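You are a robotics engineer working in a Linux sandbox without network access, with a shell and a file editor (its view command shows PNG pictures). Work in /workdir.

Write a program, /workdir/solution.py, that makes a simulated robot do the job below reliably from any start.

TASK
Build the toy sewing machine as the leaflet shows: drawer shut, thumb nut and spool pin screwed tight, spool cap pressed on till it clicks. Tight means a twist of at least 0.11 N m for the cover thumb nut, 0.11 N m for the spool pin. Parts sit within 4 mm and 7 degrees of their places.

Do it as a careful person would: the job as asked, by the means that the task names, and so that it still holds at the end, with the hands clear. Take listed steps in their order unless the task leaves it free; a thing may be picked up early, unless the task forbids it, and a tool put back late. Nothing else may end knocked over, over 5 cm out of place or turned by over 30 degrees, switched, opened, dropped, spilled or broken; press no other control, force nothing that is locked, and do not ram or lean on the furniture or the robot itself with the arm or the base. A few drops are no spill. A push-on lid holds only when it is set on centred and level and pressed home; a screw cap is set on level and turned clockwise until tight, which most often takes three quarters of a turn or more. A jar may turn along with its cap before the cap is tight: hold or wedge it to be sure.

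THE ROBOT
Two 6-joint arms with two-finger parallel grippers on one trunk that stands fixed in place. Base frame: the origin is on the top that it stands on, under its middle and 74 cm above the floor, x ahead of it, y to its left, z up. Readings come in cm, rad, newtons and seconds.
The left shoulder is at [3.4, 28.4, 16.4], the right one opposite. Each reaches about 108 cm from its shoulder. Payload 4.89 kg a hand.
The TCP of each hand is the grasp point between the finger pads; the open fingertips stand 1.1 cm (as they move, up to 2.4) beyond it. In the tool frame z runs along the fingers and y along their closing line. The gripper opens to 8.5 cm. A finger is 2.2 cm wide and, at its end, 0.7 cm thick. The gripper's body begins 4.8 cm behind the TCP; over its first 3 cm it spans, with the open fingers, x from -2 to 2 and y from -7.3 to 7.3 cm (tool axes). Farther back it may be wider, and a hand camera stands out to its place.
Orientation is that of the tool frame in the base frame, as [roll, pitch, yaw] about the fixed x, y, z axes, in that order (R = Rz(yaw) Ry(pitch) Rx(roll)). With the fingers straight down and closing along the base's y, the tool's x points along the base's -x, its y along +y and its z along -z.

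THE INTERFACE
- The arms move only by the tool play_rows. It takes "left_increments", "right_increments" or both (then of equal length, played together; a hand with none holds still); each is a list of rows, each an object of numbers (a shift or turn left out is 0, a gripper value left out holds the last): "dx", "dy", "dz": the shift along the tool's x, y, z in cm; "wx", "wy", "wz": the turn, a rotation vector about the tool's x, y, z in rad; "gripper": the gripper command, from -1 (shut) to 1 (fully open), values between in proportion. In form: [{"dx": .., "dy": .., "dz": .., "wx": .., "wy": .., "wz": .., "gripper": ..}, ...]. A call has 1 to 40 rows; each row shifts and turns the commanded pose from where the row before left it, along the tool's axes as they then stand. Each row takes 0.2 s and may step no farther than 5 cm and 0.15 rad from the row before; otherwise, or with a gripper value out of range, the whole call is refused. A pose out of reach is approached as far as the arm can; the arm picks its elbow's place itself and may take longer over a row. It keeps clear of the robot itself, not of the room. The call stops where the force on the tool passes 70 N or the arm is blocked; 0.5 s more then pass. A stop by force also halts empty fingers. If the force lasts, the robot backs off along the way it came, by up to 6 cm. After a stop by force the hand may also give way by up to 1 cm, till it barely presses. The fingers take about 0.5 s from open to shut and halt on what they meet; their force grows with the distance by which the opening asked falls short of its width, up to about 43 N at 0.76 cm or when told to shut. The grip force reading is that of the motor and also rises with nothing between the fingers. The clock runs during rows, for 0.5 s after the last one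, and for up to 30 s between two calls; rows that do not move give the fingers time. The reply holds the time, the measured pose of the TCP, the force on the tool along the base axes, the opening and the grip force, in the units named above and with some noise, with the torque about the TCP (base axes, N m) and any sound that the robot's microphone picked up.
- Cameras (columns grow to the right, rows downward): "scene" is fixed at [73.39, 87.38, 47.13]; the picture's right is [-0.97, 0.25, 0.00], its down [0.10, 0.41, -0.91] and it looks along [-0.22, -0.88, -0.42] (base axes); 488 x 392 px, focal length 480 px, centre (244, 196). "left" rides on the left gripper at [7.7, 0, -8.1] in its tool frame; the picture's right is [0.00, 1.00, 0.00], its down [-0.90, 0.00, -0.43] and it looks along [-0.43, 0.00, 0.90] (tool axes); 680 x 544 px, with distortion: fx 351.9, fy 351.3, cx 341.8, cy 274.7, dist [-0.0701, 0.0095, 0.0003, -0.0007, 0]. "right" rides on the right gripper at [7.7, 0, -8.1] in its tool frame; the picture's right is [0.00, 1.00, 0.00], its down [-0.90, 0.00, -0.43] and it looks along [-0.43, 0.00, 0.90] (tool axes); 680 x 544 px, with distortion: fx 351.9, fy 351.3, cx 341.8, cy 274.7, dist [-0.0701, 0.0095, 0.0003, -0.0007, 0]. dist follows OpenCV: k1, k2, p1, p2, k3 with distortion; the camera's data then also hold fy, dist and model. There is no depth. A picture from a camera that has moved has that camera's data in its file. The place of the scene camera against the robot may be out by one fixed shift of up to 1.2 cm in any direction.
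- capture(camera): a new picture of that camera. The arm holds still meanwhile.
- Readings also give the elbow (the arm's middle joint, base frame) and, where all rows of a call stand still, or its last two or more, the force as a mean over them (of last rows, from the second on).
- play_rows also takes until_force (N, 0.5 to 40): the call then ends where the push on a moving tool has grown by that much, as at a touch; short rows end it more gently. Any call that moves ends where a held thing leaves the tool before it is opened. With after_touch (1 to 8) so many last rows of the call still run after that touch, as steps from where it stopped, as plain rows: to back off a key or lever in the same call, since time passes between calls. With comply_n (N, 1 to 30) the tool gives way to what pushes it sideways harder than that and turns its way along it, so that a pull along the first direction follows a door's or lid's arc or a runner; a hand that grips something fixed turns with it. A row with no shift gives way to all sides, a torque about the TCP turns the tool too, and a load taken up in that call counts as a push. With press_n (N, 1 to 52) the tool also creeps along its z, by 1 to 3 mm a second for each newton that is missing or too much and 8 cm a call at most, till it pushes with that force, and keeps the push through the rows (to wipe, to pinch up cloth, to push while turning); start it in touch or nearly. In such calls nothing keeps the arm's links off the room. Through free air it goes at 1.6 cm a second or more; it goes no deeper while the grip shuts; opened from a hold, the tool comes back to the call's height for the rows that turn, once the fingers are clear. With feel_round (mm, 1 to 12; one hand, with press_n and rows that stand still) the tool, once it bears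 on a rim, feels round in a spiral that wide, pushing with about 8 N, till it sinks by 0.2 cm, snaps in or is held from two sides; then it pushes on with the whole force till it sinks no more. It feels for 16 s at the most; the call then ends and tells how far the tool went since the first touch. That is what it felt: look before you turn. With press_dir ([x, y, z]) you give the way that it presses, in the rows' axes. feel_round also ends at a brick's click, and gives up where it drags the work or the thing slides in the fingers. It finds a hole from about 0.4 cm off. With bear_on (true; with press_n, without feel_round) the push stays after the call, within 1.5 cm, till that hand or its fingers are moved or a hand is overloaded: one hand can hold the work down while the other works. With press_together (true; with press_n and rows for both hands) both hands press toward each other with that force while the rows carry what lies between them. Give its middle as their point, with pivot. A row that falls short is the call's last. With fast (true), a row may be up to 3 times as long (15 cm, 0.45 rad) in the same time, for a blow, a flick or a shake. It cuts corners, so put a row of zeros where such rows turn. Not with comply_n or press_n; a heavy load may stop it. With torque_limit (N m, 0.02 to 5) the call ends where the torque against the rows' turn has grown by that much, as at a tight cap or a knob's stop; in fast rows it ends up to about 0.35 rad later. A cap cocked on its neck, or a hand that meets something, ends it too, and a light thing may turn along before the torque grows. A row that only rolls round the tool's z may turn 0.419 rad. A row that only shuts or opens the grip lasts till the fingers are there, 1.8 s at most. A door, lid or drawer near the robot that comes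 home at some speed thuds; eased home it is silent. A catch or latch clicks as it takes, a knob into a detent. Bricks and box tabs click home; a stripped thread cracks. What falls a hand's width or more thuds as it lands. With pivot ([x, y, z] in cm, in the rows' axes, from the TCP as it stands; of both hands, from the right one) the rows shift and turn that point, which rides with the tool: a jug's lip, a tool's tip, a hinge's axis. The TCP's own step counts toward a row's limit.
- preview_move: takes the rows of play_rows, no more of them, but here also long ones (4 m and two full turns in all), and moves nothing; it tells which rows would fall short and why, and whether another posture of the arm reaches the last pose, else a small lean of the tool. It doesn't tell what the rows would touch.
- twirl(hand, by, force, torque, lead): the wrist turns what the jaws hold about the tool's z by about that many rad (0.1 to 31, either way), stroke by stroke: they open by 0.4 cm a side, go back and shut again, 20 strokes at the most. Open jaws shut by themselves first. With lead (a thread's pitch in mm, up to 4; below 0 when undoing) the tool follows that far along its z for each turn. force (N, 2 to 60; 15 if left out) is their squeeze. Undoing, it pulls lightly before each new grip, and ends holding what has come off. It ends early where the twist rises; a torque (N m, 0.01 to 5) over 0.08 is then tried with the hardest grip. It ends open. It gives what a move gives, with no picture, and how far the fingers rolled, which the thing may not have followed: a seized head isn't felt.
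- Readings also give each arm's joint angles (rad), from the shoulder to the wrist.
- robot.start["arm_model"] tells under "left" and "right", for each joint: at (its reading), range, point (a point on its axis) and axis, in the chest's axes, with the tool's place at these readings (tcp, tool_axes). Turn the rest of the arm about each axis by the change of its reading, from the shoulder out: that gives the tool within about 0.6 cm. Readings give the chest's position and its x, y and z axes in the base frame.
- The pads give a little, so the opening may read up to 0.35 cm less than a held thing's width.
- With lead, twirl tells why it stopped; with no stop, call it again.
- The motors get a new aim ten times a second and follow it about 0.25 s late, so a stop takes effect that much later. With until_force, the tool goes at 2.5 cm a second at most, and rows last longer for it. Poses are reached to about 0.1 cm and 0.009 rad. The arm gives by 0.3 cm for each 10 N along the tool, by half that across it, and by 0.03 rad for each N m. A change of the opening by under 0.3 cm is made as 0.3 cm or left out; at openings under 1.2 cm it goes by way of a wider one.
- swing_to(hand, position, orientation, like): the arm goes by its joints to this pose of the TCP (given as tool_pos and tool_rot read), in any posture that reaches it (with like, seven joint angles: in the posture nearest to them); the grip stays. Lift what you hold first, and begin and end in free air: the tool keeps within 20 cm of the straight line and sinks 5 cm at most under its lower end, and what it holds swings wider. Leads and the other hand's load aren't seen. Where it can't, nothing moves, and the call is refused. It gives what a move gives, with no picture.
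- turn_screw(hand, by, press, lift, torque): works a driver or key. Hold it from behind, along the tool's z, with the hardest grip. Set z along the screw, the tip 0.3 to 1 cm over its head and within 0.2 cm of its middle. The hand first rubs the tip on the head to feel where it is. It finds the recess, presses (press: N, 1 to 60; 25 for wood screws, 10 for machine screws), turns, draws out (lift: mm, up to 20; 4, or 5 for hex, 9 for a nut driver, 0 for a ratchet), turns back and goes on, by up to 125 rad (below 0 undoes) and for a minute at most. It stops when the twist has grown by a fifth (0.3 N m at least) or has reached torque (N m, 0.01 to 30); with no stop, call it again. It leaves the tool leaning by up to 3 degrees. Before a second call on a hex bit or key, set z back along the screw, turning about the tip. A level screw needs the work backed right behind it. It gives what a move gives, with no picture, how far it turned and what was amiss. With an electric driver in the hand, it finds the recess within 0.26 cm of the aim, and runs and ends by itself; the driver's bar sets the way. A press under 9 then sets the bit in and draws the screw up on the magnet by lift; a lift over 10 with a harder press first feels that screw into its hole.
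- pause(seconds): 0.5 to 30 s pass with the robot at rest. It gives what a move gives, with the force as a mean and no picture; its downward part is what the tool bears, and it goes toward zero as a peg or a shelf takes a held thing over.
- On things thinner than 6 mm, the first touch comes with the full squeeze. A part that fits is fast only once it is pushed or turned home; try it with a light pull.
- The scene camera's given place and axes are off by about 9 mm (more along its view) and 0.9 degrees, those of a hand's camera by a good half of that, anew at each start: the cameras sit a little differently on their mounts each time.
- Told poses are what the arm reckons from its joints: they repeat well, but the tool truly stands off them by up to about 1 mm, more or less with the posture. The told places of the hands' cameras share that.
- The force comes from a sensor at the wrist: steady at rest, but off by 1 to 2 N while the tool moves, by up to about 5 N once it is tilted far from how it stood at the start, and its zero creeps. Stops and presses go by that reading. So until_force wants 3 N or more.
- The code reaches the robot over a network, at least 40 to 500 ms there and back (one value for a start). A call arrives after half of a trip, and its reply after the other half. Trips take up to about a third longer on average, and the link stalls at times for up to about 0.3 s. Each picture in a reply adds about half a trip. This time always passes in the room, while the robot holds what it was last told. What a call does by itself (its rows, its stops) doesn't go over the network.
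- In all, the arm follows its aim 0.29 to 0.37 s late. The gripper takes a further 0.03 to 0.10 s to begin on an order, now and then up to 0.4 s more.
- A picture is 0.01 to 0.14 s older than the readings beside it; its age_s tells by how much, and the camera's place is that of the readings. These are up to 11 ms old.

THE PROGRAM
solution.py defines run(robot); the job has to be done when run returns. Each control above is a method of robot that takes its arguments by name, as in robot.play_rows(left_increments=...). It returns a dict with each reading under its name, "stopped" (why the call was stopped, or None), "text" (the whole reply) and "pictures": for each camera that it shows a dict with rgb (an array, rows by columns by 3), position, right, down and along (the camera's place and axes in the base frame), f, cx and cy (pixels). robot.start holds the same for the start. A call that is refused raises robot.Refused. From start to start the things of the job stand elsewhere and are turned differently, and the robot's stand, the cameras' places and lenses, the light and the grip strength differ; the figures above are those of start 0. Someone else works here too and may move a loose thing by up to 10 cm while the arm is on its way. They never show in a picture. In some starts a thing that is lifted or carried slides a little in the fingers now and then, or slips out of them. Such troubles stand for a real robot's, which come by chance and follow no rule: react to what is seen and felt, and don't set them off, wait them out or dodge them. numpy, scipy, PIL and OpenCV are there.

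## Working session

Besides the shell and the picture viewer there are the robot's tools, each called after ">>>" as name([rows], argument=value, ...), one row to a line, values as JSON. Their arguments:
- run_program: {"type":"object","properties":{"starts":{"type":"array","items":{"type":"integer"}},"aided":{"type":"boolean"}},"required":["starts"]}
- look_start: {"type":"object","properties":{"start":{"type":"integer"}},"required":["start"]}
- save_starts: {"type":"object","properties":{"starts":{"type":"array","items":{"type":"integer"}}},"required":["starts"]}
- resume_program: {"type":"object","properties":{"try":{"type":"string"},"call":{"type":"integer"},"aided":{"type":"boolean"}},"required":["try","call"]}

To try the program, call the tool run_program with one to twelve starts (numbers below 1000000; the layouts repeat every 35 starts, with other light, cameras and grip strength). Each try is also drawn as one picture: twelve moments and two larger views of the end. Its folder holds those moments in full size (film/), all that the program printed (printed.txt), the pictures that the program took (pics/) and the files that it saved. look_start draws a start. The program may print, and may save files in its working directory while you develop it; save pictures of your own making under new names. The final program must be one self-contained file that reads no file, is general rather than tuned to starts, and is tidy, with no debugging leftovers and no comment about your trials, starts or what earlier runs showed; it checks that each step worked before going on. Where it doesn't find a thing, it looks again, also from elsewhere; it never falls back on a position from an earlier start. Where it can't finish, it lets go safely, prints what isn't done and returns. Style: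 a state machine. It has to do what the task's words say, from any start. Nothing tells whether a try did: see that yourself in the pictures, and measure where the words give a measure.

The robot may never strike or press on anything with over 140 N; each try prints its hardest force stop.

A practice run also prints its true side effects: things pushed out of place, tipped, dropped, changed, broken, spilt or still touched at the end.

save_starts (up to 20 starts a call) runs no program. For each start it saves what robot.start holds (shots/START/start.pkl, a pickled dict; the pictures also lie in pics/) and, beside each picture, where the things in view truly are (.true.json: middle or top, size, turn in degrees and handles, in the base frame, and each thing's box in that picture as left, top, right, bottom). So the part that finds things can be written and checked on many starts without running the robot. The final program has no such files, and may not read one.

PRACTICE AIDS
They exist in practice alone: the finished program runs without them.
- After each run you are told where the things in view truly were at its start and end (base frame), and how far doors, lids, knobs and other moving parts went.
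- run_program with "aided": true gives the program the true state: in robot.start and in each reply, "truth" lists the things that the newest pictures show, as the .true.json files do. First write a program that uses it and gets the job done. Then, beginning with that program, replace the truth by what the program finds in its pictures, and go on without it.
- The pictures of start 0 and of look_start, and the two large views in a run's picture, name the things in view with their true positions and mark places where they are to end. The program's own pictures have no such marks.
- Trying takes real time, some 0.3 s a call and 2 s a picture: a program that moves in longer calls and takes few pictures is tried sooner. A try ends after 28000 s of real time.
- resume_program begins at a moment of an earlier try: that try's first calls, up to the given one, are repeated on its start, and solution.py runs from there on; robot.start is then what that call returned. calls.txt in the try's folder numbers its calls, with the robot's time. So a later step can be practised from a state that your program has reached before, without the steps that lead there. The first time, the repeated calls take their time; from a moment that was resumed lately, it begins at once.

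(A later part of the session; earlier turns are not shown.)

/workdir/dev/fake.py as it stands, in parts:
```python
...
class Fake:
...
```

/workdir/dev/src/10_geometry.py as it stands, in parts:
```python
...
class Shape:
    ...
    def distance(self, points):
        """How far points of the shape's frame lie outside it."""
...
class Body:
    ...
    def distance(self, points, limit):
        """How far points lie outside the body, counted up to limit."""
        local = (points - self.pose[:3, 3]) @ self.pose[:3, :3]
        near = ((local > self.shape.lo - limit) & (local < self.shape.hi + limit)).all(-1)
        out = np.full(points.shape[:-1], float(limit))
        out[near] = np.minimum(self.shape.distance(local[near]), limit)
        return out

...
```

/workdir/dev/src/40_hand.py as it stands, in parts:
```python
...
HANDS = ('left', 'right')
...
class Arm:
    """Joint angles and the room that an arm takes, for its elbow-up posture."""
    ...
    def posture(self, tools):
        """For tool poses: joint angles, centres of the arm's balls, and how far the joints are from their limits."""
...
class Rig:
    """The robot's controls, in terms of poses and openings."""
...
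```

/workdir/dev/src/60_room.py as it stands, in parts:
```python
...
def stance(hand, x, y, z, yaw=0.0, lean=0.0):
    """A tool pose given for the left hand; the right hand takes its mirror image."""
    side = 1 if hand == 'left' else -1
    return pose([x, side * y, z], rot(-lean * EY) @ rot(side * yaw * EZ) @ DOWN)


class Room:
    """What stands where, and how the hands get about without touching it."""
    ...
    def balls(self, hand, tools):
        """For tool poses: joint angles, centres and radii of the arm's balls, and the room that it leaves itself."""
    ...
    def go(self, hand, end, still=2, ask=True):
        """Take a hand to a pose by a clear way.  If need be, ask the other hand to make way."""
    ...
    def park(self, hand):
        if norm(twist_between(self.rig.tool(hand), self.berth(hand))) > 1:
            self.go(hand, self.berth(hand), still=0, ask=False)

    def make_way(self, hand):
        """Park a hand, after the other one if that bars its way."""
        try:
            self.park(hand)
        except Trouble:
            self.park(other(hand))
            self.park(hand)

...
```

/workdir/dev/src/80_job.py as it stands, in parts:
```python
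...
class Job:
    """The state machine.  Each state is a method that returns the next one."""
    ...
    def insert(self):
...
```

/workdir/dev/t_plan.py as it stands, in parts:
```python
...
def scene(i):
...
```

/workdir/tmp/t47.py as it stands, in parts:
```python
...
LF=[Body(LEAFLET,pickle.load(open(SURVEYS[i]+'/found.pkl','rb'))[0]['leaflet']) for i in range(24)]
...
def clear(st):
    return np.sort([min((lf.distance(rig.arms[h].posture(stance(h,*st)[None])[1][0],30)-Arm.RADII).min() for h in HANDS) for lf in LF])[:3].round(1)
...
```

```bash
cd /workdir && cat dev/src/70_grips.py dev/src/20_kit.py
```

```text
# ---------------------------------------------------------------------- grips

STANDOFF, HOVER, LET_GO = 3.0, 1.2, 0.8


@dataclass(eq=False)
class Grip:
    tool: np.ndarray      # the tool's pose in the part's frame
    width: float
    cost: float
    axial: bool           # whether the tool's z runs down the part's own


@functools.lru_cache(None)
def grips(part):
    """The ways in which a hand can hold a part; the firmer, the less they cost."""
    found, palm = [], Shape(PALM)
    for pinch in part.pinches:
        patch = grid(*[spread(a, b, 0.1) for a, b in zip(pinch.lo, pinch.hi)])
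        tip, fingers = finger_tip(pinch.width), hand_probes(hand_shape(pinch.width + LET_GO), True)
        ahead = -EZ if pinch.axis[2] == 0 else -EY
        sides = (1,) if part.round and pinch.axis[2] == 0 else (1, -1)
        asides, depths = (0, -0.45, 0.45), (-0.1, 0.15, 0.38, 0.6, 0.85, 1.3)
        if len(patch) < 25:
            asides, depths = (0, -0.25, 0.25, -0.5, 0.5), (-0.1, 0.03, 0.15, 0.27, 0.42, 0.6, 0.85, 1.3)
        for (rank, aim), side, angle in itertools.product(
                enumerate(pinch.aims or [patch.mean(0)]), sides, np.arange(24) * np.pi / 12):
            axes = np.array([np.cross(side * pinch.axis, ahead), side * pinch.axis, ahead]).T @ rot(angle * EY)
            for aside, deep in itertools.product(asides, depths):
                tool = pose(aim, axes) @ pose((aside, 0, deep - tip))
                touch = put(inv(tool), patch)[:, [0, 2]] - [0, tip]
                touch = touch[(np.abs(touch - [0, -1.85]) < [1.05, 1.8]).all(1)]
                if len(touch) < 5 or (part.shape.distance(put(tool, fingers[:, :3])) - fingers[:, 3]).min() < 0.12:
                    continue
                if palm.distance(put(inv(tool), part.shape.skin[::2])).min() < 0.35:
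                    continue
                across, along = np.abs(touch.mean(0))
                cost = 0.2 / norm(touch.std(0)) + 0.2 / along + 0.4 * across + max(along - 1.3, 0)
                found.append(Grip(tool, pinch.width, cost + 0.25 * rank + pinch.cost, angle == aside == pinch.cost == 0))
    return found


def backed(tools, by):
    return tools @ pose(-by * EZ)


@dataclass
class Plan:
    hand: str
    grip: Grip
    opening: float
    start: np.ndarray     # the part's pose where it is taken
    end: np.ndarray       # and where it is let go
    path: np.ndarray      # from there to where it hovers before
    final: bool           # whether it goes to its seat
    short: float          # and how far short of that it is let go
    cost: float


class Planner:
    """Chooses the hand and the grip that take a part to its seat, or else to a better place for a new grip."""

    FIRM = ('mat', 'base', 'holders')

    def __init__(self, room, part, seated, failed, ignored=()):
        self.room, self.part, self.failed = room, part, failed
        self.body, self.others = room.bodies[part.name], room.without(part.name, *ignored)
        self.way = room.bodies['base'].pose[:3, :3] @ part.way
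        self.short = part.short if part.finish == 'shut' else 0
        self.firm = [room.bodies[name] for name in (*self.FIRM, *seated)]
        self.loose = [body for body in self.others if body not in self.firm]
        self.kept_free = [] if 'drawer' in seated else [Body(DRAWER_WAY, room.bodies['base'].pose)]

    def plan(self, seat, aside=False):
        """The best next move.  With aside, the part is only to be laid on a free spot."""
        choice = every = grips(self.part)
        for hand, (_, held) in self.room.loads.items():
            axial = abs(held[2, 2]) > 0.99 and norm(held[:2, 3]) < 0.5
            choice = [Grip(inv(held), round(self.room.rig.gap(hand), 1), 0, axial)]
        best = None
        for short in sorted({self.short, self.short + self.part.sinks}):
            ends = self.part.variants(shifted(seat, short * self.way))
            if not (aside or best):
                best = self.search(list(filter(self.seats, choice)), ends, short)
        if best and best.cost < 4.5:
            return best
        some = [grip for i, grip in enumerate(every) if grip.axial or i * 0.618034 % 1 * len(every) < 700]
        holding = np.array([grip.cost for grip in some])
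        ahead = np.where(list(map(self.seats, some)), 1.4 * holding + self.rough_costs(some, ends).min(2), np.inf)
        for rests in filter(len, self.rests(seat)):
            onward = np.zeros(len(rests))
            if not aside:
                there = self.rough_costs(some, rests)
                onward = np.minimum((there + ahead[..., None]).min((0, 1)), 12) + 0.7 * (1 + len(self.failed))
                ahead = np.minimum(ahead, holding + (there + onward).min(2))
            move = self.search(choice, rests, onward=onward)
            if move and not (best and best.cost < move.cost):
                best = move
            if best and best.cost < (3 if aside else 7.5):
                break
        return best

    def seats(self, grip):
        """Whether a grip will do for the last move."""
        return grip.axial or self.part.finish != 'screw'

    def rests(self, seat):
        """Sets of poses on free spots of the mat: the right way up, a quarter turn from it, and as the part lies."""
        shape, mat = self.part.shape, self.room.bodies['mat']
        around = [body for body in self.others if body is not mat] + self.kept_free
        spots = put(mat.pose, grid(spread(-11, 11, 1), spread(-34, 34, 1), [1.5]))
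        free = np.min([body.distance(spots, 9) for body in around], 0)
        worth, places = free - 0.06 * norm(spots - self.body.centre) - 0.15 * np.abs(spots[:, 0] - 52), []
        for _ in range(4):
            places.append(spots[np.argmax(worth)])
            worth[norm(spots - places[-1]) < 7] = -np.inf
        squat = shape.size[2] < 1.2 * shape.size[0] and self.part.round and seat[2, 2] > 0.9
        for axes in (rot([0 * EX] + [0.35 * EX, -0.35 * EX] * bool(squat)) @ self.part.seat[:3, :3],
                     rot(np.array([EX, -EX, EY, -EY]) * np.pi / 2) @ self.part.seat[:3, :3],
                     settled(shape, self.part.variants(self.body.pose)[0], [mat])[:3, :3]):
            axes = (SPINS[::2, None, :3, :3] @ axes).reshape(-1, 3, 3)
            poses = pose(np.array(places)[:, None], axes).reshape(-1, 4, 4) @ pose(-shape.centre)
            poses[:, 2, 3] += MAT.hi[2] - put(poses, shape.skin)[..., 2].min(1)
            points = put(poses, shape.skin[::4])
            on_tip = self.part.plugged & (poses[:, 2, 2] > 0.5)
            yield poses[(self.room.clearance(points, 0, around) > 0.8) & (ground(mat, points) > 0).all(1) & ~on_tip]

    def arm_costs(self, tools, slack=0.0):
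        """For each hand, the cost of its arm's posture at tool poses."""
        costs = []
        for hand in HANDS:
            room, joints = self.room.arm_room(hand, tools, self.others, self.room.yielded(other(hand)))
            strain = (np.abs(joints - [0, 0.2, 1.7, 1.57, 1.57, 0]) / [1.9, 1.5, 1.5, 1.9, 1.5, 4.4]) ** 4
            costs.append(np.where(room > 0.3 - slack, strain.sum(1) + 0.3 * (Room.AMPLE - room) ** 2, np.inf))
        return np.array(costs)

    def hand_costs(self, tools, width, rough=False):
        """The cost of the hand's leaning and of its coming near other things as it opens or shuts."""
        firm = np.minimum(*[self.room.hand_room(tools, width + by, self.firm, 0, rough) for by in (0, LET_GO)])
        lean = np.arccos(np.clip(-tools[:, 2, 2], -1, 1))
        costs = np.where(firm > 0.11, 0.012 / np.maximum(firm, 0.1) ** 2, np.inf)
        some = np.isfinite(costs)
        if some.any():
            loose = self.room.hand_room(tools[some], width + LET_GO, self.loose, -9, rough)
            costs[some] += np.where(loose > 0.05, 0.25 / np.maximum(loose, 0.05) - 0.125, np.inf)
        return costs + lean ** 2 + 0.3 * lean ** 4 + 2 * tools[:, 2, 1] ** 2

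    def rough_costs(self, choice, frames):
        """For each hand, grip and pose of the part, about the least that holding it there may cost."""
        tools = frames @ np.array([grip.tool for grip in choice])[:, None]
        costs = np.full((2, *tools.shape[:2]), np.inf)
        some = tools[..., 2, 2] < 0.03
        if some.any():
            _, first, alike = np.unique(np.round(tools[some][:, :3, :2].reshape(-1, 6) * 30), True, True, axis=0)
            costs[:, some] = self.arm_costs(tools[some][first], 0.3)[:, alike.ravel()]
        widths = np.array([grip.width for grip in choice])[:, None]
        for width in np.unique(widths):
            some = np.isfinite(costs).any(0) & (widths == width)
            if some.any():
                costs[:, some] += self.hand_costs(tools[some], width, rough=True)
        return costs

    def true_costs(self, grip, frames, rough, path, onward=0.0):
        """For each hand, the least cost of holding the part at one of these poses, and that pose."""
        which = np.unique([i for row in rough for i in np.argsort(row)[:48] if np.isfinite(row[i])])
        frames, onward = frames[which], np.broadcast_to(onward, len(frames))[which]
        tools = frames @ grip.tool
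        costs = self.hand_costs(tools, grip.width) + 0.3 * (norm(unit(path)[:2]) - tools[:, :2, 0] @ unit(path)[:2])
        costs += onward + 5 * (1 - np.abs(frames[:, 2, :3]).max(1))
        for plan in self.failed:
            costs += 0.6 * (np.trace(inv(plan.start @ plan.grip.tool) @ tools, axis1=1, axis2=2) > 3.7)
        along = np.vstack([tools, backed(tools, STANDOFF / 2), backed(tools, STANDOFF), shifted(tools, path)])
        clear = self.room.hand_room(along[len(tools):], grip.width + LET_GO, self.others).reshape(3, -1).min(0)
        costs = np.where(clear > 0.1, costs, np.inf) + self.arm_costs(along).reshape(2, 4, -1).max(1)
        return costs.min(1), frames[costs.argmin(1)]

    def search(self, choice, ends, short=0.0, onward=0.0):
        """The best move to one of the ends: so far short of the seat, or rests with the cost of going on from each."""
        starts, final = self.part.variants(self.body.pose), np.isscalar(onward)
        path = self.way * (self.part.depth - short + HOVER) if final else EZ * HOVER
        if not (choice and len(ends)):
            return None
        held = np.where([hand in self.room.loads for hand in HANDS], 0, np.inf)
        taking = held[:, None, None] if self.room.loads else self.rough_costs(choice, starts)
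        possible = np.isfinite(taking).any((0, 2))
        if not possible.any():
            return None
        choice, taking = list(itertools.compress(choice, possible)), taking[:, possible]
        leaving = self.rough_costs(choice, ends) + onward
        holding = np.array([grip.cost * (1 + 0.4 * final) for grip in choice])
        bounds, best = holding + (taking.min(2) + leaving.min(2)).min(0), None
        for count, i in enumerate(np.argsort(bounds)[:700]):
            if not bounds[i] + 0.02 * count < (best.cost if best else np.inf):
                break
            take, start = ((held, [self.body.pose] * 2) if self.room.loads
                           else self.true_costs(choice[i], starts, taking[:, i], EZ * STANDOFF))
            if np.isinf(take).all():
                continue
            leave, end = self.true_costs(choice[i], ends, leaving[:, i], path, onward)
            for hand, cost, *poses in zip(HANDS, holding[i] + take + leave, start, end):
                if cost < (best.cost if best else np.inf):
                    best = Plan(hand, choice[i], 0, *poses, path, final, max(short, self.part.short), cost)
        if best:
            best.opening = self.widest(best)
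        return best

    def widest(self, plan):
        """The widest opening of some that leaves the hand room on its way in."""
        tools = backed(plan.start @ plan.grip.tool, np.linspace(0, STANDOFF, 4)[:, None])
        gaps = np.minimum(plan.grip.width + np.array([2.0, 1.4, LET_GO]), OPEN)
        rooms = np.array([[self.room.hand_room(tools, gap, bodies, table).min()
                           for bodies, table in ((self.firm, 0), (self.loose, -9))] for gap in gaps])
        return gaps[np.argmax((rooms >= np.minimum(rooms[-1] - 0.02, 0.5)).all(1))]


def touches(room, hands, points, push, stroke, names, besides=(), costs=0.0):
    """Poses from which shut fingertips can push on one of the points, the best first, as (hand, pose).

    All along the stroke the hand has to clear all but the named bodies, and the other hand at each of besides.
    """
    bodies = room.without(*names)
    leans = grid(*[[0, -0.2, 0.2, -0.45, 0.45]] * 2, [0])
    axes = (room.bodies['base'].pose[:3, :3] @ rot(leans)[:, None] @ SPINS[::6, :3, :3] @ DOWN).reshape(-1, 3, 3)
    tips = put(pose(axes=axes), grid([-1.1, 1.1], [-0.75, 0.75], finger_tip(0) - np.array([0, 1.0])))
    middle = tips.mean(1)
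    front = middle + push * ((tips - middle[:, None]) @ push).max(1)[:, None]
    tools = pose(points[:, None] - front, axes).reshape(-1, 4, 4)
    along = np.vstack([shifted(tools, by * push) for by in (-HOVER, stroke)])
    free = room.hand_room(along, 0, bodies).reshape(2, -1).min(0)
    probes = hand_probes(hand_shape(0), False)
    probes = probes[probes[:, 2] < finger_tip(0) - 3.6]
    free = np.minimum(free, room.clearance(put(tools, probes[:, :3]), probes[:, 3], [room.bodies[n] for n in names]))
    worth = 2 * np.minimum(free, 0.9) - np.arccos(np.minimum(-tools[:, 2, 2], 1)) - 9 * (free < 0.12)
    worth -= np.repeat(costs * np.ones(len(points)), len(axes))
    found = []
    for hand in hands:
        rooms, joints = room.arm_room(hand, along[:len(tools)], room.without(), room.yielded(other(hand)))
        for beside in besides or [room.yielded(other(hand))]:
            rooms = np.minimum(rooms, room.arm_room(hand, along, bodies, beside)[0].reshape(2, -1).min(0))
        total = worth + 0.5 * rooms - 9 * (rooms < 0.3) - 0.1 * np.abs(joints[:, 5])
        for _ in range(8):
            best = np.argmax(total)
            found += [(total[best], hand, along[best])] * bool(total[best] > -3)
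            total -= 0.3 * (norm(tools[:, :3, 3] - tools[best, :3, 3]) < 3) + 9 * (np.arange(len(tools)) == best)
    return [choice[1:] for choice in sorted(found, key=lambda choice: -choice[0])]


# ------------------------------------------------------------------- the kit

# A paint's tint (log red/green, log green/blue) at its palest and its deepest, and its scatter.
TINTS = {
    'mat': ((0, 0), (0.05, 0.08), 0.04), 'wood': ((0.04, 0.12), (0.42, 0.66), 0.07),
    'pink': ((0.09, -0.09), (0.5, -0.01), 0.06), 'red': ((0.58, 0.04), (1.5, 0.08), 0.15),
    'brass': ((0.12, 0.4), (0.55, 1.5), 0.13), 'brown': ((0.25, 0.15), (0.72, 0.58), 0.09),
    'cream': ((-0.02, -0.06), (0.14, 0.2), 0.05), 'steel': ((0, -0.09), (0.18, 0.2), 0.07),
    'blue': ((-0.09, -0.3), (-0.35, -0.8), 0.12), 'yellow': ((0.05, 0.38), (0.28, 1.25), 0.09),
    'dark': ((0, 0), (0.3, 0.3), 0.3)}
PAINTS = list(TINTS)

# The base's x points to its drawer side, its y to the pillar's end.
BASE = Shape(
    Box((-6, 6), (-11, -9.3), (0, 3.4), 'wood'),
    Box((-6, 6), (-9.3, -4.7), (0, 2), 'wood'),
    Box((-6, 6), (-4.7, -2), (0, 3.4), 'wood'),
    Box((-6, 0), (-2, 3), (0, 3.4), 'wood'),
    *[Box((0, 6), (-2, 3), z, 'wood') for z in ((0, 0.5), (2.6, 3.4))],
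    Box((-6, 6), (3, 11), (0, 3.4), 'wood'),
    peg(0, -7, 0.25, 2, 3.1, 'steel', 0.1),
    peg(0, -10.1, 0.29, 3.4, 4.15, 'steel', 0.12),
    peg(0, -3.9, 0.29, 3.4, 4.15, 'steel', 0.12),
    peg(-4.1, 0.5, 0.39, 3.4, 4.4, 'wood', 0.12),
    peg(4.3, 0.5, 0.6, 3.4, 4.85, 'wood', 0.12),
    peg(0.8, 8.3, 0.39, 3.4, 4.3, 'wood', 0.12),
    peg(-1, 6, 0.29, 3.4, 15.6, 'steel', 0.08), step=0.45)

MAT = Shape(Box((-14.5, 14.5), (-38, 38), (0, 1), 'mat'),
            Seam([(-14, -37.5, 1), (14, -37.5, 1), (14, 37.5, 1), (-14, 37.5, 1)], EZ), step=1.5)
HOLDERS = Shape(
    Box((1.8, 4.2), (-30, -29), (1, 3.7), 'wood'), Box((1.8, 4.2), (-21.3, -20.3), (1, 3.7), 'wood'),
    *[Box(x, y, (3.7, 4.3), 'wood') for x in ((1.8, 2.53), (3.47, 4.2)) for y in ((-30, -29), (-21.3, -20.3))],
    Box((-12.3, -8.7), (-23.5, -19.5), (1, 2.95), 'wood'), Box((9, 12), (-22.5, -17.5), (1, 1.7), 'wood'),
    Box((6.3, 8.4), (29.9, 33.1), (1, 5.2), 'wood'), Box((-11.3, -8.7), (25.8, 34.2), (1, 3.95), 'wood'),
    step=0.5)
LEAFLET = Shape(Box((-0.3, 0), (-21, 21), (0, 29.7), 'cream'), step=1.5)
LEAFLET_LEAN = pose((0, 0, 0.5), rot(-EY * np.pi / 6))
DRAWER_WAY = Shape(Box((6, 16.2), (-3.9, 4.9), (0, 3), 'wood'), step=1.5)
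ROD_TOP = np.array([[-1, 6, 15.6]])     # on the base
STUD_TOP = np.array([[-1, -0.5, 5.1]])  # on the arm
ARM_HEAD = np.array([[0, -8.2, 1.5]])


def bar(length, paint):
    return Shape(Turned([(0, -length, 'steel'), (0.29, -length, 'steel'), (0.29, 0, paint), (0.52, 0.02, paint),
                         (0.69, 0.25, paint), (0.69, 1.28, paint), (0.5, 1.47, paint), (0, 1.5, '')]), step=0.22)


SHAPES = {
    'bobbin': Shape(Turned([
        (0, 0, 'dark'), (0.3, 0, 'steel'), (1.03, 0, 'steel'), (1.03, 0.12, 'steel'), (0.98, 0.12, 'red'),
        (0.98, 1.08, 'steel'), (1.03, 1.08, 'steel'), (1.03, 1.2, 'steel'), (0.3, 1.2, 'dark'),
        (0, 1.2, '')]), step=0.22),
    'drawer': Shape(
        Box((-2.45, 2.45), (0, 2), (-5.85, 0), 'brown'),
        Box((-2.12, 2.12), (0.3, 2), (-5.5, -0.35)),
        Turned([(0, 0, 'brass'), (0.32, 0, 'brass'), (0.32, 0.63, 'brass'), (0.7, 0.63, 'brass'),
                (0.7, 1.48, 'brass'), (0.55, 1.63, 'brass'), (0, 1.63, '')], (0, 1)), step=0.35),
    'plate': Shape(
        Box((-2.4, 2.4), (-3.8, 3.8), (0, 0.9), 'steel'),
        *[Hole((0, y, z), way, 0.35) for y in (-3.1, 3.1) for z, way in ((0, -EZ), (0.9, EZ))], step=0.4),
    'pincushion': Shape(Turned([
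        (0, 0, 'dark'), (0.45, 0, 'wood'), (1.5, 0, 'wood'), (1.59, 0.15, 'wood'), (1.59, 1.58, 'red'),
        (1.54, 1.6, 'red'), (1.68, 1.98, 'red'), (1.54, 2.52, 'red'), (0.85, 3.03, 'red'), (0, 3.03, '')])),
    'thimble': Shape(Turned([
        (0, 0, 'dark'), (0.66, 0, 'brass'), (1.01, 0, 'brass'), (1.01, 0.16, 'brass'), (0.94, 0.26, 'brass'),
        (0.9, 1.72, 'brass'), (0.75, 1.99, 'brass'), (0.2, 2.18, 'brass'), (0, 2.2, '')]), step=0.2),
    'pillar': Shape(
        Box((-2.1, 2.1), (-2.5, 2.5), (0, 7), 'pink'),
        peg(0.8, 1.3, 0.39, 7, 7.8, 'wood', 0.12),
        Hole((-1, -1, 7), EZ, 0.35), Hole((-1, -1, 0), -EZ, 0.35), Hole((0.8, 1.3, 0), -EZ, 0.45),
        Hole((2.1, 0, 3.8), EX, 0.45), step=0.4),
    'knob': Shape(Turned([
        (0, -1.5, 'wood'), (0.4, -1.5, 'wood'), (0.4, 0, 'cream'), (1.3, 0, 'cream'), (1.4, 0.1, 'cream'),
        (1.4, 1.02, 'cream'), (1.16, 1.25, 'cream'), (0.9, 1.27, 'cream'), (0.9, 1.44, 'cream'),
        (0.59, 1.44, 'brass'), (0.54, 1.57, 'brass'), (0, 1.57, '')]), step=0.25),
    'arm': Shape(
        Box((-2.1, 2.1), (-9.7, -4.55), (-2, 4), 'pink'),
        Box((-2.1, 2.1), (-4.55, 9.5), (0, 2.6), 'pink'),
        Box((0.35, 1.25), (-3, 9.5), (1.4, 2.6)),
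        Box((0, 1.6), (1.95, 2.85), (1.1, 2.6)),
        peg(-1, -0.5, 0.28, 2.6, 5.1, 'steel', 0.08),
        Hole((-1, 6, 2.6), EZ, 0.35), Hole((-1, 6, 0), -EZ, 0.35), Hole((0.8, 8.3, 0), -EZ, 0.45),
        *[Hole((x, y, z), way, 0.35) for x, y in ((-0.7, -5.9), (0.7, -8.2))
          for z, way in ((-2, -EZ), (4, EZ))], step=0.45),
    'shaft': Shape(Turned([
        (0, -12.62, 'steel'), (0.4, -12.62, 'steel'), (0.4, -7.75, 'brass'), (0.71, -7.75, 'brass'),
        (0.71, -6.95, 'brass'), (0.4, -6.95, 'steel'), (0.4, 0, 'red'), (2.6, 0, 'red'), (2.8, 0.2, 'red'),
        (2.8, 1.2, 'red'), (2.6, 1.4, 'red'), (0, 1.4, '')]), step=0.35),
    'cover': Shape(
        Box((-2.1, 2.1), (-7, 7), (0, 1.4), 'cream'),
        *[Hole((-1, y, z), way, 0.35) for y in (-3, 3.5) for z, way in ((0, -EZ), (1.4, EZ))], step=0.45),
    'pin': Shape(Turned([
        (0, 0, 'dark'), (0.32, 0, 'brown'), (1.23, 0, 'brown'), (1.23, 2.08, 'brown'), (0.29, 2.08, 'steel'),
        (0.29, 6.6, 'steel'), (0.23, 6.65, 'steel'), (0.23, 7.38, 'steel'), (0, 7.38, '')]), step=0.25),
    'nut': Shape(Turned([
        (0, 0, 'dark'), (0.32, 0, 'brass'), (1.14, 0, 'brass'), (1.22, 0.12, 'brass'), (1.22, 1.28, 'brass'),
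        (1.14, 1.4, 'brass'), (0.32, 1.4, 'dark'), (0, 1.4, '')]), step=0.25),
    'needle bar': bar(8.4, 'blue'),
    'presser bar': bar(9.8, 'yellow'),
    'spool': Shape(Turned([
        (0, 0, 'dark'), (0.34, 0, 'red'), (1.24, 0, 'wood'), (1.49, 0.03, 'wood'), (1.49, 0.42, 'wood'),
        (1.44, 0.42, 'red'), (1.44, 3.98, 'wood'), (1.49, 3.98, 'wood'), (1.49, 4.37, 'wood'),
        (1.24, 4.4, 'red'), (0.34, 4.4, 'dark'), (0, 4.4, '')])),
    'cap': Shape(Turned([
        (0, 0, 'dark'), (0.3, 0, 'cream'), (0.9, 0, 'cream'), (0.9, 1.11, 'cream'), (0.6, 1.42, 'cream'),
        (0, 1.42, '')]), step=0.2),
}

HALF_TURN_X, HALF_TURN_Y, HALF_TURN_Z = rot(np.pi * np.eye(3))
SQUARE_TURNS = Rotation.create_group('O').as_matrix()
SPINS = pose(axes=rot(np.arange(24)[:, None] * np.pi / 12 * EZ))
FORWARD = np.array([EY, EZ, EX]).T


@dataclass
class Pinch:
    """A way to hold a part, with points given midway between the pads."""
    axis: np.ndarray            # the closing line
    width: float
    lo: tuple                   # corners of the patch on which the pads may bear
    hi: tuple
    aims: tuple = ()            # where to hold it, the best first; by default in the middle
    cost: float = 0.0


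def waist(width, low, high, *heights, cost=0.0):
    return Pinch(EX, width, (0, 0, low), (0, 0, high), [(0, 0, z) for z in heights], cost)


def end_to_end(length, radius):
    return Pinch(EZ, length, (-0.7 * radius, -0.7 * radius, length / 2), (0.7 * radius, 0.7 * radius, length / 2), cost=2)


@dataclass(eq=False)
class Part:
    """A part of the kit and its place in the machine."""
    name: str
    seat: np.ndarray            # its pose on the base
    depth: float                # how far it slides from the first touch to its seat
    paint: str                  # the paint to look for
    heart: np.ndarray           # the middle of its thickest portion
    girth: float                # about half the width of that portion
    pinches: list
    host: str = 'base'          # what guides it to its seat
    way: tuple = (0, 0, 1)      # the side of the base from which it comes
    finish: str = None          # what is left to do once it is on: shut, screw or click
    short: float = 0.0          # how far short of its seat it is let go
    sinks: float = 0.0          # how far it may be left to sink by itself, if the fingers have no room lower down
    round: bool = True          # whether it is alike all round its z
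    twins: tuple = ()           # turns about its middle that change nothing
    home: np.ndarray = None     # its pose in its holder on the mat

    def __post_init__(self):
        self.shape, self.heart = SHAPES[self.name], np.array(self.heart, float)
        self.twins = pose(self.heart, [np.eye(3), *self.twins]) @ pose(-self.heart)
        self.plugged = np.isclose(self.shape.lo[2], -self.depth)
        turned = pose(self.heart, SQUARE_TURNS) @ pose(-self.heart)
        overlap = (self.shape.distance(put(turned, self.shape.skin[::5])) < 0.55).mean(1)
        self.lookalikes = self.distinct(turned[overlap > 0.7], 24)

    def apart(self, one, others):
        """How far poses of the part lie from one, and by what angle."""
        rel = (inv(one) @ others)[..., None, :, :] @ self.twins
        cosine = rel[..., 2, 2] if self.round else (np.trace(rel, axis1=-2, axis2=-1) - 2) / 2
        centre = self.shape.centre[None]
        return norm(put(rel, centre) - centre)[..., 0, 0], np.arccos(np.clip(cosine.max(-1), -1, 1))

    def variants(self, frame):
        """The poses that are as good as this one."""
        if not self.round:
            return frame @ self.twins
        level = pose(axes=rot(EZ * np.arctan2(-frame[2, 0], frame[2, 1])))
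        return ((frame @ level @ self.twins)[:, None] @ SPINS).reshape(-1, 4, 4)

    def nearest(self, frame, like):
        """The pose as good as frame that is turned least from another."""
        twins = frame @ self.twins
        if self.round:
            twins = np.array([pose(t[:3, 3], swing(like[:3, 2], t[:3, 2]) @ like[:3, :3]) for t in twins])
        return twins[np.argmax(np.trace(inv(like) @ twins, axis1=1, axis2=2))]

    def distinct(self, poses, count):
        """The first few poses that differ from each other."""
        kept = []
        while len(poses) and len(kept) < count:
            kept.append(poses[0])
            shift, angle = self.apart(poses[0], poses)
            poses = poses[shift + angle * self.shape.reach > 0.6]
        return np.array(kept)


BAR_PINCHES = [waist(1.4, 0.1, 1.4), waist(0.58, -8.3, 0, -2, -4.5, -7, cost=2)]
PARTS = {part.name: part for part in (
    Part('bobbin', pose((0, -7, 2)), 1.1, 'any', (0, 0, 0.6), 1.0, [waist(2.04, 0, 1.2), end_to_end(1.2, 1)],
         twins=[HALF_TURN_X]),
    Part('drawer', pose((5.87, 0.5, 0.57), FORWARD), 6.0, 'brown', (0, 1, -2.9), 2.4,
         [Pinch(EX, 1.4, (0, 1, 0.65), (0, 1, 1.55), [(0, 1, 1.45)], cost=1),
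          Pinch(EX, 4.9, (0, 0, -5.85), (0, 2, 0), [(0, 1, -1.3), (0, 1, -2.9), (0, 1, -4.6)]),
          Pinch(EY, 2.0, (-2.45, 1, -5.85), (2.45, 1, 0), [(x, 1, -0.8) for x in (-1.4, 1.4)], cost=3)],
         way=EX, finish='shut', short=3.0, round=False),
    Part('plate', pose((0, -7, 3.4)), 0.8, 'steel', (0, 0, 0.45), 2.6,
         [Pinch(EX, 4.8, (0, -3.8, 0), (0, 3.8, 0.9), [(0, y, 0.45) for y in (0, -2, 2)]),
          Pinch(EY, 7.6, (-2.4, 0, 0), (2.4, 0, 0.9), cost=1),
          Pinch(EZ, 0.9, (-2.4, -3.8, 0.45), (2.4, 3.8, 0.45), [(1.2, 2, 0.45)], cost=3)],
         round=False, twins=[HALF_TURN_X, HALF_TURN_Y, HALF_TURN_Z], home=pose((10.5, -20, 1.7))),
    Part('pincushion', pose((-4.1, 0.5, 3.4)), 1.0, 'red', (0, 0, 1.7), 1.5, [waist(3.25, 0.1, 1.6)]),
    Part('thimble', pose((4.3, 0.5, 3.4)), 1.5, 'brass', (0, 0, 1.1), 1.0,
         [waist(1.88, 0, 1.75, 1.1), end_to_end(2.2, 0.4)]),
    Part('pillar', pose((0, 7, 3.4)), 12.2, 'pink', (0, 0, 3.5), 2.4,
         [Pinch(EX, 4.2, (0, -2.5, 0), (0, 2.5, 7), [(0, -0.5, 5.7), (0, 0, 3.5), (0, 0, 1.3)]),
          Pinch(EY, 5.0, (-2.1, 0, 0), (2.1, 0, 7), [(-0.5, 0, 5.7), (0, 0, 3.5), (0, 0, 1.3)])], round=False),
    Part('knob', pose((2.1, 7, 7.2), FORWARD), 1.5, 'cream', (0, 0, 0.6), 1.1, [waist(2.8, 0.05, 1.1, 0.9)],
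         host='pillar', way=EX, home=pose((8.45, 31.5, 4), FORWARD)),
    Part('arm', pose((0, 0, 10.4)), 5.2, 'pink', (0, 0, 1.0), 3.0,
         [Pinch(EX, 4.2, (0, -9.7, 0), (0, 9.5, 2.6), [(0, y, 1.3) for y in (0.5, -2, 3, -6.5, 7.5)]),
          Pinch(EZ, 2.6, (-2.1, 1, 1.3), (2.1, 9.5, 1.3), [(0, 7, 1.3)], cost=3)],
         round=False, home=pose((-10.5, -25.5, 3))),
    Part('shaft', pose((0.8, 9.75, 12.2), swing(EZ, EY)), 1.5, 'red', (0, 0, 0.7), 1.8,
         [waist(5.6, 0.1, 1.3), Pinch(EZ, 1.4, (-1, 0.8, 0.7), (1, 2.6, 0.7), [(0, 2.1, 0.7)], cost=0.5),
          waist(0.8, -6.5, -0.5, -3)],
         host='arm', home=pose((3, -19.25, 4.1), swing(EZ, EY))),
    Part('cover', pose((0, 2.5, 13)), 2.6, 'cream', (0, 0, 0.7), 2.6,
         [Pinch(EX, 4.2, (0, -7, 0), (0, 7, 1.4), [(0, y, 0.7) for y in (0.25, -2.3, 2.8, -5, 5.3)]),
          Pinch(EZ, 1.4, (-2.1, -7, 0.7), (2.1, 7, 0.7), [(0, y, 0.7) for y in (-5, 5)], cost=3)],
         host='arm', round=False, home=pose((-3.5, -28, 1))),
    Part('nut', pose((-1, -0.5, 14.4)), 1.2, 'brass', (0, 0, 0.7), 1.1, [waist(2.44, 0.05, 1.35), end_to_end(1.4, 1.1)],
         host='arm', finish='screw', short=0.62, twins=[HALF_TURN_X]),
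    Part('pin', pose((-1, 6, 14.4)), 1.2, 'brown', (0, 0, 1.05), 1.2,
         [waist(2.46, 0, 2.08), waist(0.58, 2.1, 6.6, 3.6, 5.5, cost=1.5)], finish='screw', short=0.7),
    Part('needle bar', pose((0.7, -8.2, 14.4)), 8.4, 'blue', (0, 0, 0.75), 0.7, BAR_PINCHES,
         host='arm', sinks=1.8, home=pose((-10, 27.4, 9.4))),
    Part('presser bar', pose((-0.7, -5.9, 14.4)), 9.8, 'yellow', (0, 0, 0.75), 0.7, BAR_PINCHES,
         host='arm', sinks=1.8, home=pose((-10, 32.6, 10.8))),
    Part('spool', pose((-1, 6, 16.5)), 5.3, 'red', (0, 0, 2.2), 1.6, [waist(3.0, 0, 4.4, 3.2, 2.2), end_to_end(4.4, 1.4)],
         host='pin', twins=[HALF_TURN_X]),
    Part('cap', pose((-1, 6, 21.1)), 0.7, 'cream', (0, 0, 0.7), 0.9, [waist(1.8, 0, 1.15), end_to_end(1.42, 0.6)],
         host='pin', finish='click', short=0.15))}
```

```bash
cd /workdir && cat tmp/t47.py; echo ------; cat tmp/t48.py; echo -----; cat dev/nt.sh; ls runs | tail -20; cat dev/ed.py; nproc; free -g
```

```text
import sys;sys.path.insert(0,'dev')
from t_plan import *
LF=[Body(LEAFLET,pickle.load(open(SURVEYS[i]+'/found.pkl','rb'))[0]['leaflet']) for i in range(24)]
rigs=[Rig(Fake(SURVEYS[i])) for i in range(24)];rig=rigs[0]
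def clear(st):
    return np.sort([min((lf.distance(rig.arms[h].posture(stance(h,*st)[None])[1][0],30)-Arm.RADII).min() for h in HANDS) for lf in LF])[:3].round(1)
if __name__=='__main__':
  print('at start',np.round([min((lf.distance(r.arms[h].posture(r.tool(h)[None])[1][0],30)-Arm.RADII).min() for h in HANDS) for lf,r in zip(LF,rigs)],1))
  print(np.round([r.tool(h)[:3,3] for r in rigs for h in HANDS]).T)
  for t in range(3):
    for st in np.array(Job.SURVEY)-t*np.array([0,0,2,.2,0]): print(st,rig.arms['left'].posture(stance('left',*st)[None])[0][0,:2].round(2),clear(st))
  for z in (40,46):
    for x in (30,34,38,42):
      print(z,x,[(y,float(clear((x,y,z,0))[0]),round(float(Room(rig).balls('left',stance('left',x,y,z,0)[None])[3][0]),1)) for y in (20,24,28,32,36)])
------
import sys;sys.path.insert(0,'tmp');sys.path.insert(0,'dev')
from t47 import *
pts=np.array([Body(SHAPES[n],p).centre for i in range(24) for n,p in pickle.load(open(SURVEYS[i]+'/found.pkl','rb'))[0].items() if n in SHAPES])
print(pts.min(0),pts.max(0))
def cover(S):
    c=np.zeros(len(pts))
    for h in HANDS:
        for st in S:
            T=stance(h,*st);l=put(inv(T@pose(CAMERA_PLACE,rot(-EY*CAMERA_LEAN))),pts);hi,w=l[:,0]/l[:,2],np.abs(l[:,1]/l[:,2])
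            c+=(l[:,2]>0)&(np.abs(hi)<0.77)&(w<1.0)&(norm(l)<52)&~Body(hand_shape(8.5),T).hides(pts,put(T,CAMERA_PLACE[None])[0],0.3)
    return c
A=Job.SURVEY
B=[(51,27,30,-1.57,0),(46,6,30,-.5,0),(42,30,30,.3,0),(50,28,30,1.57,0),(57,22,30,2.35,0),(60,6,30,2.55,0),(47,25,33,2.8,-.3)]
for S in (A,B):
    c=cover(S);print(np.bincount(c.astype(int)),[(p.round().tolist(),x) for p,x in zip(pts,c.tolist()) if x<3]);print([clear(s)[0] for s in S])
-----
#!/bin/bash
# nt.sh run [from-pattern] [to-pattern]: notes without state lines
f=/workdir/runs/$1/notes.txt
awk -v p="${2:-.}" -v q="${3:-NEVER}" '$0 ~ p {on=1} on && $0 ~ q {exit} on' $f | grep -v -e '== .* \(pick\|lift\|carry\|align\|choose_grip\|next_part\|release\|check\|insert\)$' | uniq -f2 | sed 's/np.float64//g; s/array//g; s/  */ /g; s/ [0-9]*s\]/]/; s/the force on the tool changed.*as the tool got/TOUCH/; s/ sd .*//; s/.press_dir.: \[[^]]*\], //; s/; the commanded pose is now the measured one//; s/stopped in row \([0-9]*\) (.* hand):/r\1/; s/play_rows //; s/the [a-z]* tool went since the first touch/went/' | sed -E 's/([0-9]\.[0-9][0-9])[0-9]/\1/g; s/\b0\././g' | cut -c1-300
021_start0
021_start1
021_start12
021_start13
021_start19
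022_start13
023_start0
023_start12
023_start13
023_start19
024_start1
024_start12
024_start13
024_start4
025_start1
025_start10
025_start12
025_start4
026_start1
026_start4
import glob
def sub(n,a,b):
    f=glob.glob(f'/workdir/dev/src/{n}_*')[0] if isinstance(n,int) else n
    s=open(f).read(); assert s.count(a)==1,(f,a,s.count(a)); open(f,'w').write(s.replace(a,b))
def between(n,a,b,new):
    """replace from the start of a up to (not including) b"""
    f=glob.glob(f'/workdir/dev/src/{n}_*')[0] if isinstance(n,int) else n
    s=open(f).read(); assert s.count(a)==1,(f,a,s.count(a)); i=s.index(a); j=s.index(b,i+1) if b else len(s)
    open(f,'w').write(s[:i]+new+s[j:])
2
               total        used        free      shared  buff/cache   available
Mem:               3           0           3           0           0           3
Swap:              0           0           0
```

```bash
cd /workdir && cat dev/fake.py; cat dev/t_plan.py; cat dev/resume.py
```

```text
"""kinematic stand-in for the robot: replays a survey's pictures, then repeats the last"""
import sys;sys.path.insert(0,'dev')
from lib import *
class Fake:
    class Refused(Exception): pass
    def __init__(s,run):
        s.L=load_log(run);s.start=s.L[0][2];s.r=dict(s.start);s.pics={h:[r['pictures'][h] for n,k,r in s.L if n=='capture' and k['camera']==h] for h in HANDS};s.rows=0
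    def capture(s,camera):
        p=s.pics[camera].pop(0) if len(s.pics[camera])>1 else s.pics[camera][0]
        return {'pictures':{camera:with_rgb(p)}}
    def play_rows(s,**k):
        for h in HANDS:
            T=tool_pose(s.r,h)
            for r in k.get(h+'_increments',[]):
                d=np.array([r.get(a,0) for a in('dx','dy','dz','wx','wy','wz')],float);assert norm(d[:3])<=5 and norm(d[3:])<=.15
                T=T@pose(d[:3],rot(d[3:]));s.rows+=1
                if 'gripper' in r: s.r=dict(s.r);s.r[h+'_finger_gap']=(r['gripper']+1)*4.25
            s.r=dict(s.r);s.r[h+'_tool_pos']=T[:3,3];s.r[h+'_tool_rot']=Rotation.from_matrix(T[:3,:3]).as_euler('xyz')
        return s.r
if __name__=='__main__':
    sys.path.insert(0,'/workdir');import solution
    F=Fake(SURVEYS[int(sys.argv[1])]);os.chdir('tmp');solution.run(F);print(F.rows*0.2)
import sys;sys.path.insert(0,'dev')
from dims import *
from fake import Fake
def scene(i):
    run=SURVEYS[i];P,c=pickle.load(open(run+'/found.pkl','rb'))
    F=Fake(run);room=Room(Rig(F));room.tucked=False;T=truths(F.L)
    shapes = dict(SHAPES, mat=MAT, base=BASE, holders=HOLDERS, leaflet=LEAFLET)
    room.bodies.update({n:Body(shapes[n],p) for n,p in P.items() if n!='clutter'})
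    c=[p for p in c if min(room.bodies[n].distance(np.array([[*p,1.]]),9)[0] for n in PARTS)>6]
    room.bodies['clutter']=Body(Shape(*[peg(x, y, 3, 0, 8, 'yellow') for x, y in c], step=3),pose())
    for n in PARTS:
        b=room.bodies[n]
        if n in('cap','thimble','pincushion','bobbin','nut') and T[n]['tilt']<3: b.pose=centred(b.shape,T[n]['centre'])
    L=room.bodies['leaflet'];room.note=f'L{L.centre[1]:.1f}'
    s=room.leaflet_shift(room.leaflet_place())
    if norm(s)>0.9: L.pose=shifted(L.pose,s);room.note+=f'>{L.centre[1]:.1f}'
    return room
def one(i):
    room=scene(i);done=[];out=f'{i} {room.note}:';t=time.time()
    for n,p in PARTS.items():
        seat=room.bodies['base'].pose@p.seat
        if n=='drawer':
            for m,q in PARTS.items():
                if m not in('drawer','bobbin') and Body(DRAWER_WAY,room.bodies['base'].pose).distance(room.bodies[m].skin,1).min()<0:
                    pl=Planner(room,q,done,[]).plan(room.bodies['base'].pose@q.seat,True);out+=f' | ASIDE {m} '+(f'{pl.cost:.1f}' if pl else 'NONE')
                    if pl: room.bodies[m].pose=settled(q.shape,pl.end,[room.bodies['mat']])
        failed=[]
        for k in range(4):
            if len(sys.argv)>2 and n not in sys.argv[2:]: break
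            t0=time.time();pl=Planner(room,p,done,failed).plan(seat);failed.append(pl)
            if not pl: out+=f' | NONE {n}';break
            a,b=pl.start@pl.grip.tool,pl.end@pl.grip.tool
            if ',' not in sys.argv[1] or pl.cost>4.5+3*(not pl.final) or (not pl.final and k) or len(sys.argv)>2: out+=f" | {n} {pl.hand[0]} {'' if pl.final else 'REST '}c{pl.cost:.1f} g{pl.grip.cost:.1f} {np.degrees(np.arccos(min(1,-a[2,2]))):.0f}/{np.degrees(np.arccos(min(1,-b[2,2]))):.0f}"
            room.bodies[n].pose=pl.end if pl.final else settled(p.shape,pl.end,[room.bodies['mat']])
            if pl.final: break
        room.bodies[n].pose=seat;done.append(n)
    return out+f' [{time.time()-t:.0f}s]'
if __name__=='__main__':
    t=time.time();print({n:len(grips(p)) for n,p in PARTS.items()},time.time()-t)
    for r in pmap(one,eval('['+sys.argv[1]+']')): print(r,flush=True)
# resume.py run part state [nth]: writes tmp/res.py and builds; prints the call number
import pickle,sys,base64,os
run,part,state=sys.argv[1:4]; nth=int(sys.argv[4]) if len(sys.argv)>4 else 0
K=[(c,d) for c,t,d in pickle.load(open(f'/workdir/runs/{run}/kept.pkl','rb')) if t=='state' and str(d['part'])==part and d['state']==state][nth]
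open('/workdir/tmp/res.py','w').write(f'''
def run(robot):
    import base64
    job = Job(robot); K = _pickle.loads(base64.b64decode({base64.b64encode(pickle.dumps(K[1]))!r})); _restore(job, K)
    job.run(getattr(job, {os.environ.get("STATE")!r} or K['state']))
''')
os.system('/workdir/dev/mk.sh tmp/opt.py tmp/res.py'); print('call',K[0])
```

```bash
cd /workdir && cat > tmp/t49.py <<'EOF'
import sys;sys.path.insert(0,'tmp');sys.path.insert(0,'dev')
from t47 import *
def trial(S,i=1,known=False):
    if known: room=scene(i); room.tucked=True
    else: room=Room(Rig(Fake(SURVEYS[i])))
    rig=room.rig; rec=[]
    old=rig.follow
    def follow(hand,tools,**k):
        if len(tools):
            b=rig.arms[hand].posture(np.array(tools))[1]
            rec.append((len(tools),round(float(min((lf.distance(b,30)-Arm.RADII).min() for lf in LF)),1)))
        return old(hand,tools,**k)
    rig.follow=follow
    for turn in range(3):
        for h in HANDS: room.make_way(h)
        for h in HANDS:
            for p in S+turn*np.array([1,2.5,-2,-0.15,0]):
                try: room.go(h,stance(h,*p),still=0)
                except Trouble as e: rec.append('X')
            room.park(h)
            print(turn,h,rec);rec.clear()
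    for h in HANDS:
        room.go(h,stance(h,*Job.READING))
    for h in HANDS: room.make_way(h)
    print('reading',rec)
A=np.array(Job.SURVEY)
print([Room(rig).balls('left',stance('left',*s)[None])[3].round(1) for s in A])
trial(A)
B=A.copy();B[-1,3]=2.6
print([Room(rig).balls('left',stance('left',*s)[None])[3].round(1) for s in B])
trial(B)
EOF
python3 tmp/t49.py
```

```text
[array([13.]), array([13.8]), array([12.6]), array([13.]), array([7.8]), array([1.]), array([1.9])]
0 left [(8, 2.4), (5, 3.4), (13, 2.4), (9, 3.1), (7, 3.2), (11, 2.4), (7, 2.0), (5, 2.4), (15, -0.7), (22, 2.3)]
0 right [(13, 1.1), (9, 1.8), (7, 2.1), (11, 1.1), (7, 0.6), (5, 1.1), (21, -1.2), (22, 0.9)]
1 left [(14, 1.6), (9, 2.3), (7, 2.3), (11, 1.5), (7, 1.3), (5, 1.8), (7, 1.3), (21, 1.6)]
1 right [(14, 0.2), (9, 0.9), (7, 1.2), (11, 0.2), (7, -0.1), (5, 0.4), (7, -0.1), (21, 0.2)]
2 left [(15, 0.7), (9, 1.4), (7, 1.5), (11, 0.7), (7, 0.5), (5, 1.1), (7, 0.6), (19, 0.9)]
2 right [(15, -0.7), (9, 0.0), (7, 0.2), (11, -0.8), (7, -0.9), (5, -0.3), (7, -0.9), (19, -0.6)]
reading [(23, 3.6), (23, 2.3), (23, 3.8), (23, 2.4)]
[array([13.]), array([13.8]), array([12.6]), array([13.]), array([7.8]), array([1.]), array([4.9])]
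0 left [(8, 2.4), (5, 3.4), (13, 2.4), (9, 3.1), (7, 3.2), (11, 2.4), (7, 2.0), (5, 2.4), (7, 2.1), (20, 2.3)]
0 right [(13, 1.1), (9, 1.8), (7, 2.1), (11, 1.1), (7, 0.6), (5, 1.1), (7, 0.7), (20, 0.9)]
1 left [(14, 1.6), (9, 2.3), (7, 2.3), (11, 1.5), (7, 1.3), (5, 1.8), (7, 1.3), (19, 1.6)]
1 right [(14, 0.2), (9, 0.9), (7, 1.2), (11, 0.2), (7, -0.1), (5, 0.4), (7, -0.1), (19, 0.2)]
2 left [(15, 0.7), (9, 1.4), (7, 1.5), (11, 0.7), (7, 0.5), (5, 1.1), (7, 0.6), (18, 0.9)]
2 right [(15, -0.7), (9, 0.0), (7, 0.2), (11, -0.8), (7, -0.9), (5, -0.3), (7, -0.9), (18, -0.5)]
reading [(23, 3.6), (23, 2.3), (23, 3.8), (23, 2.4)]
```

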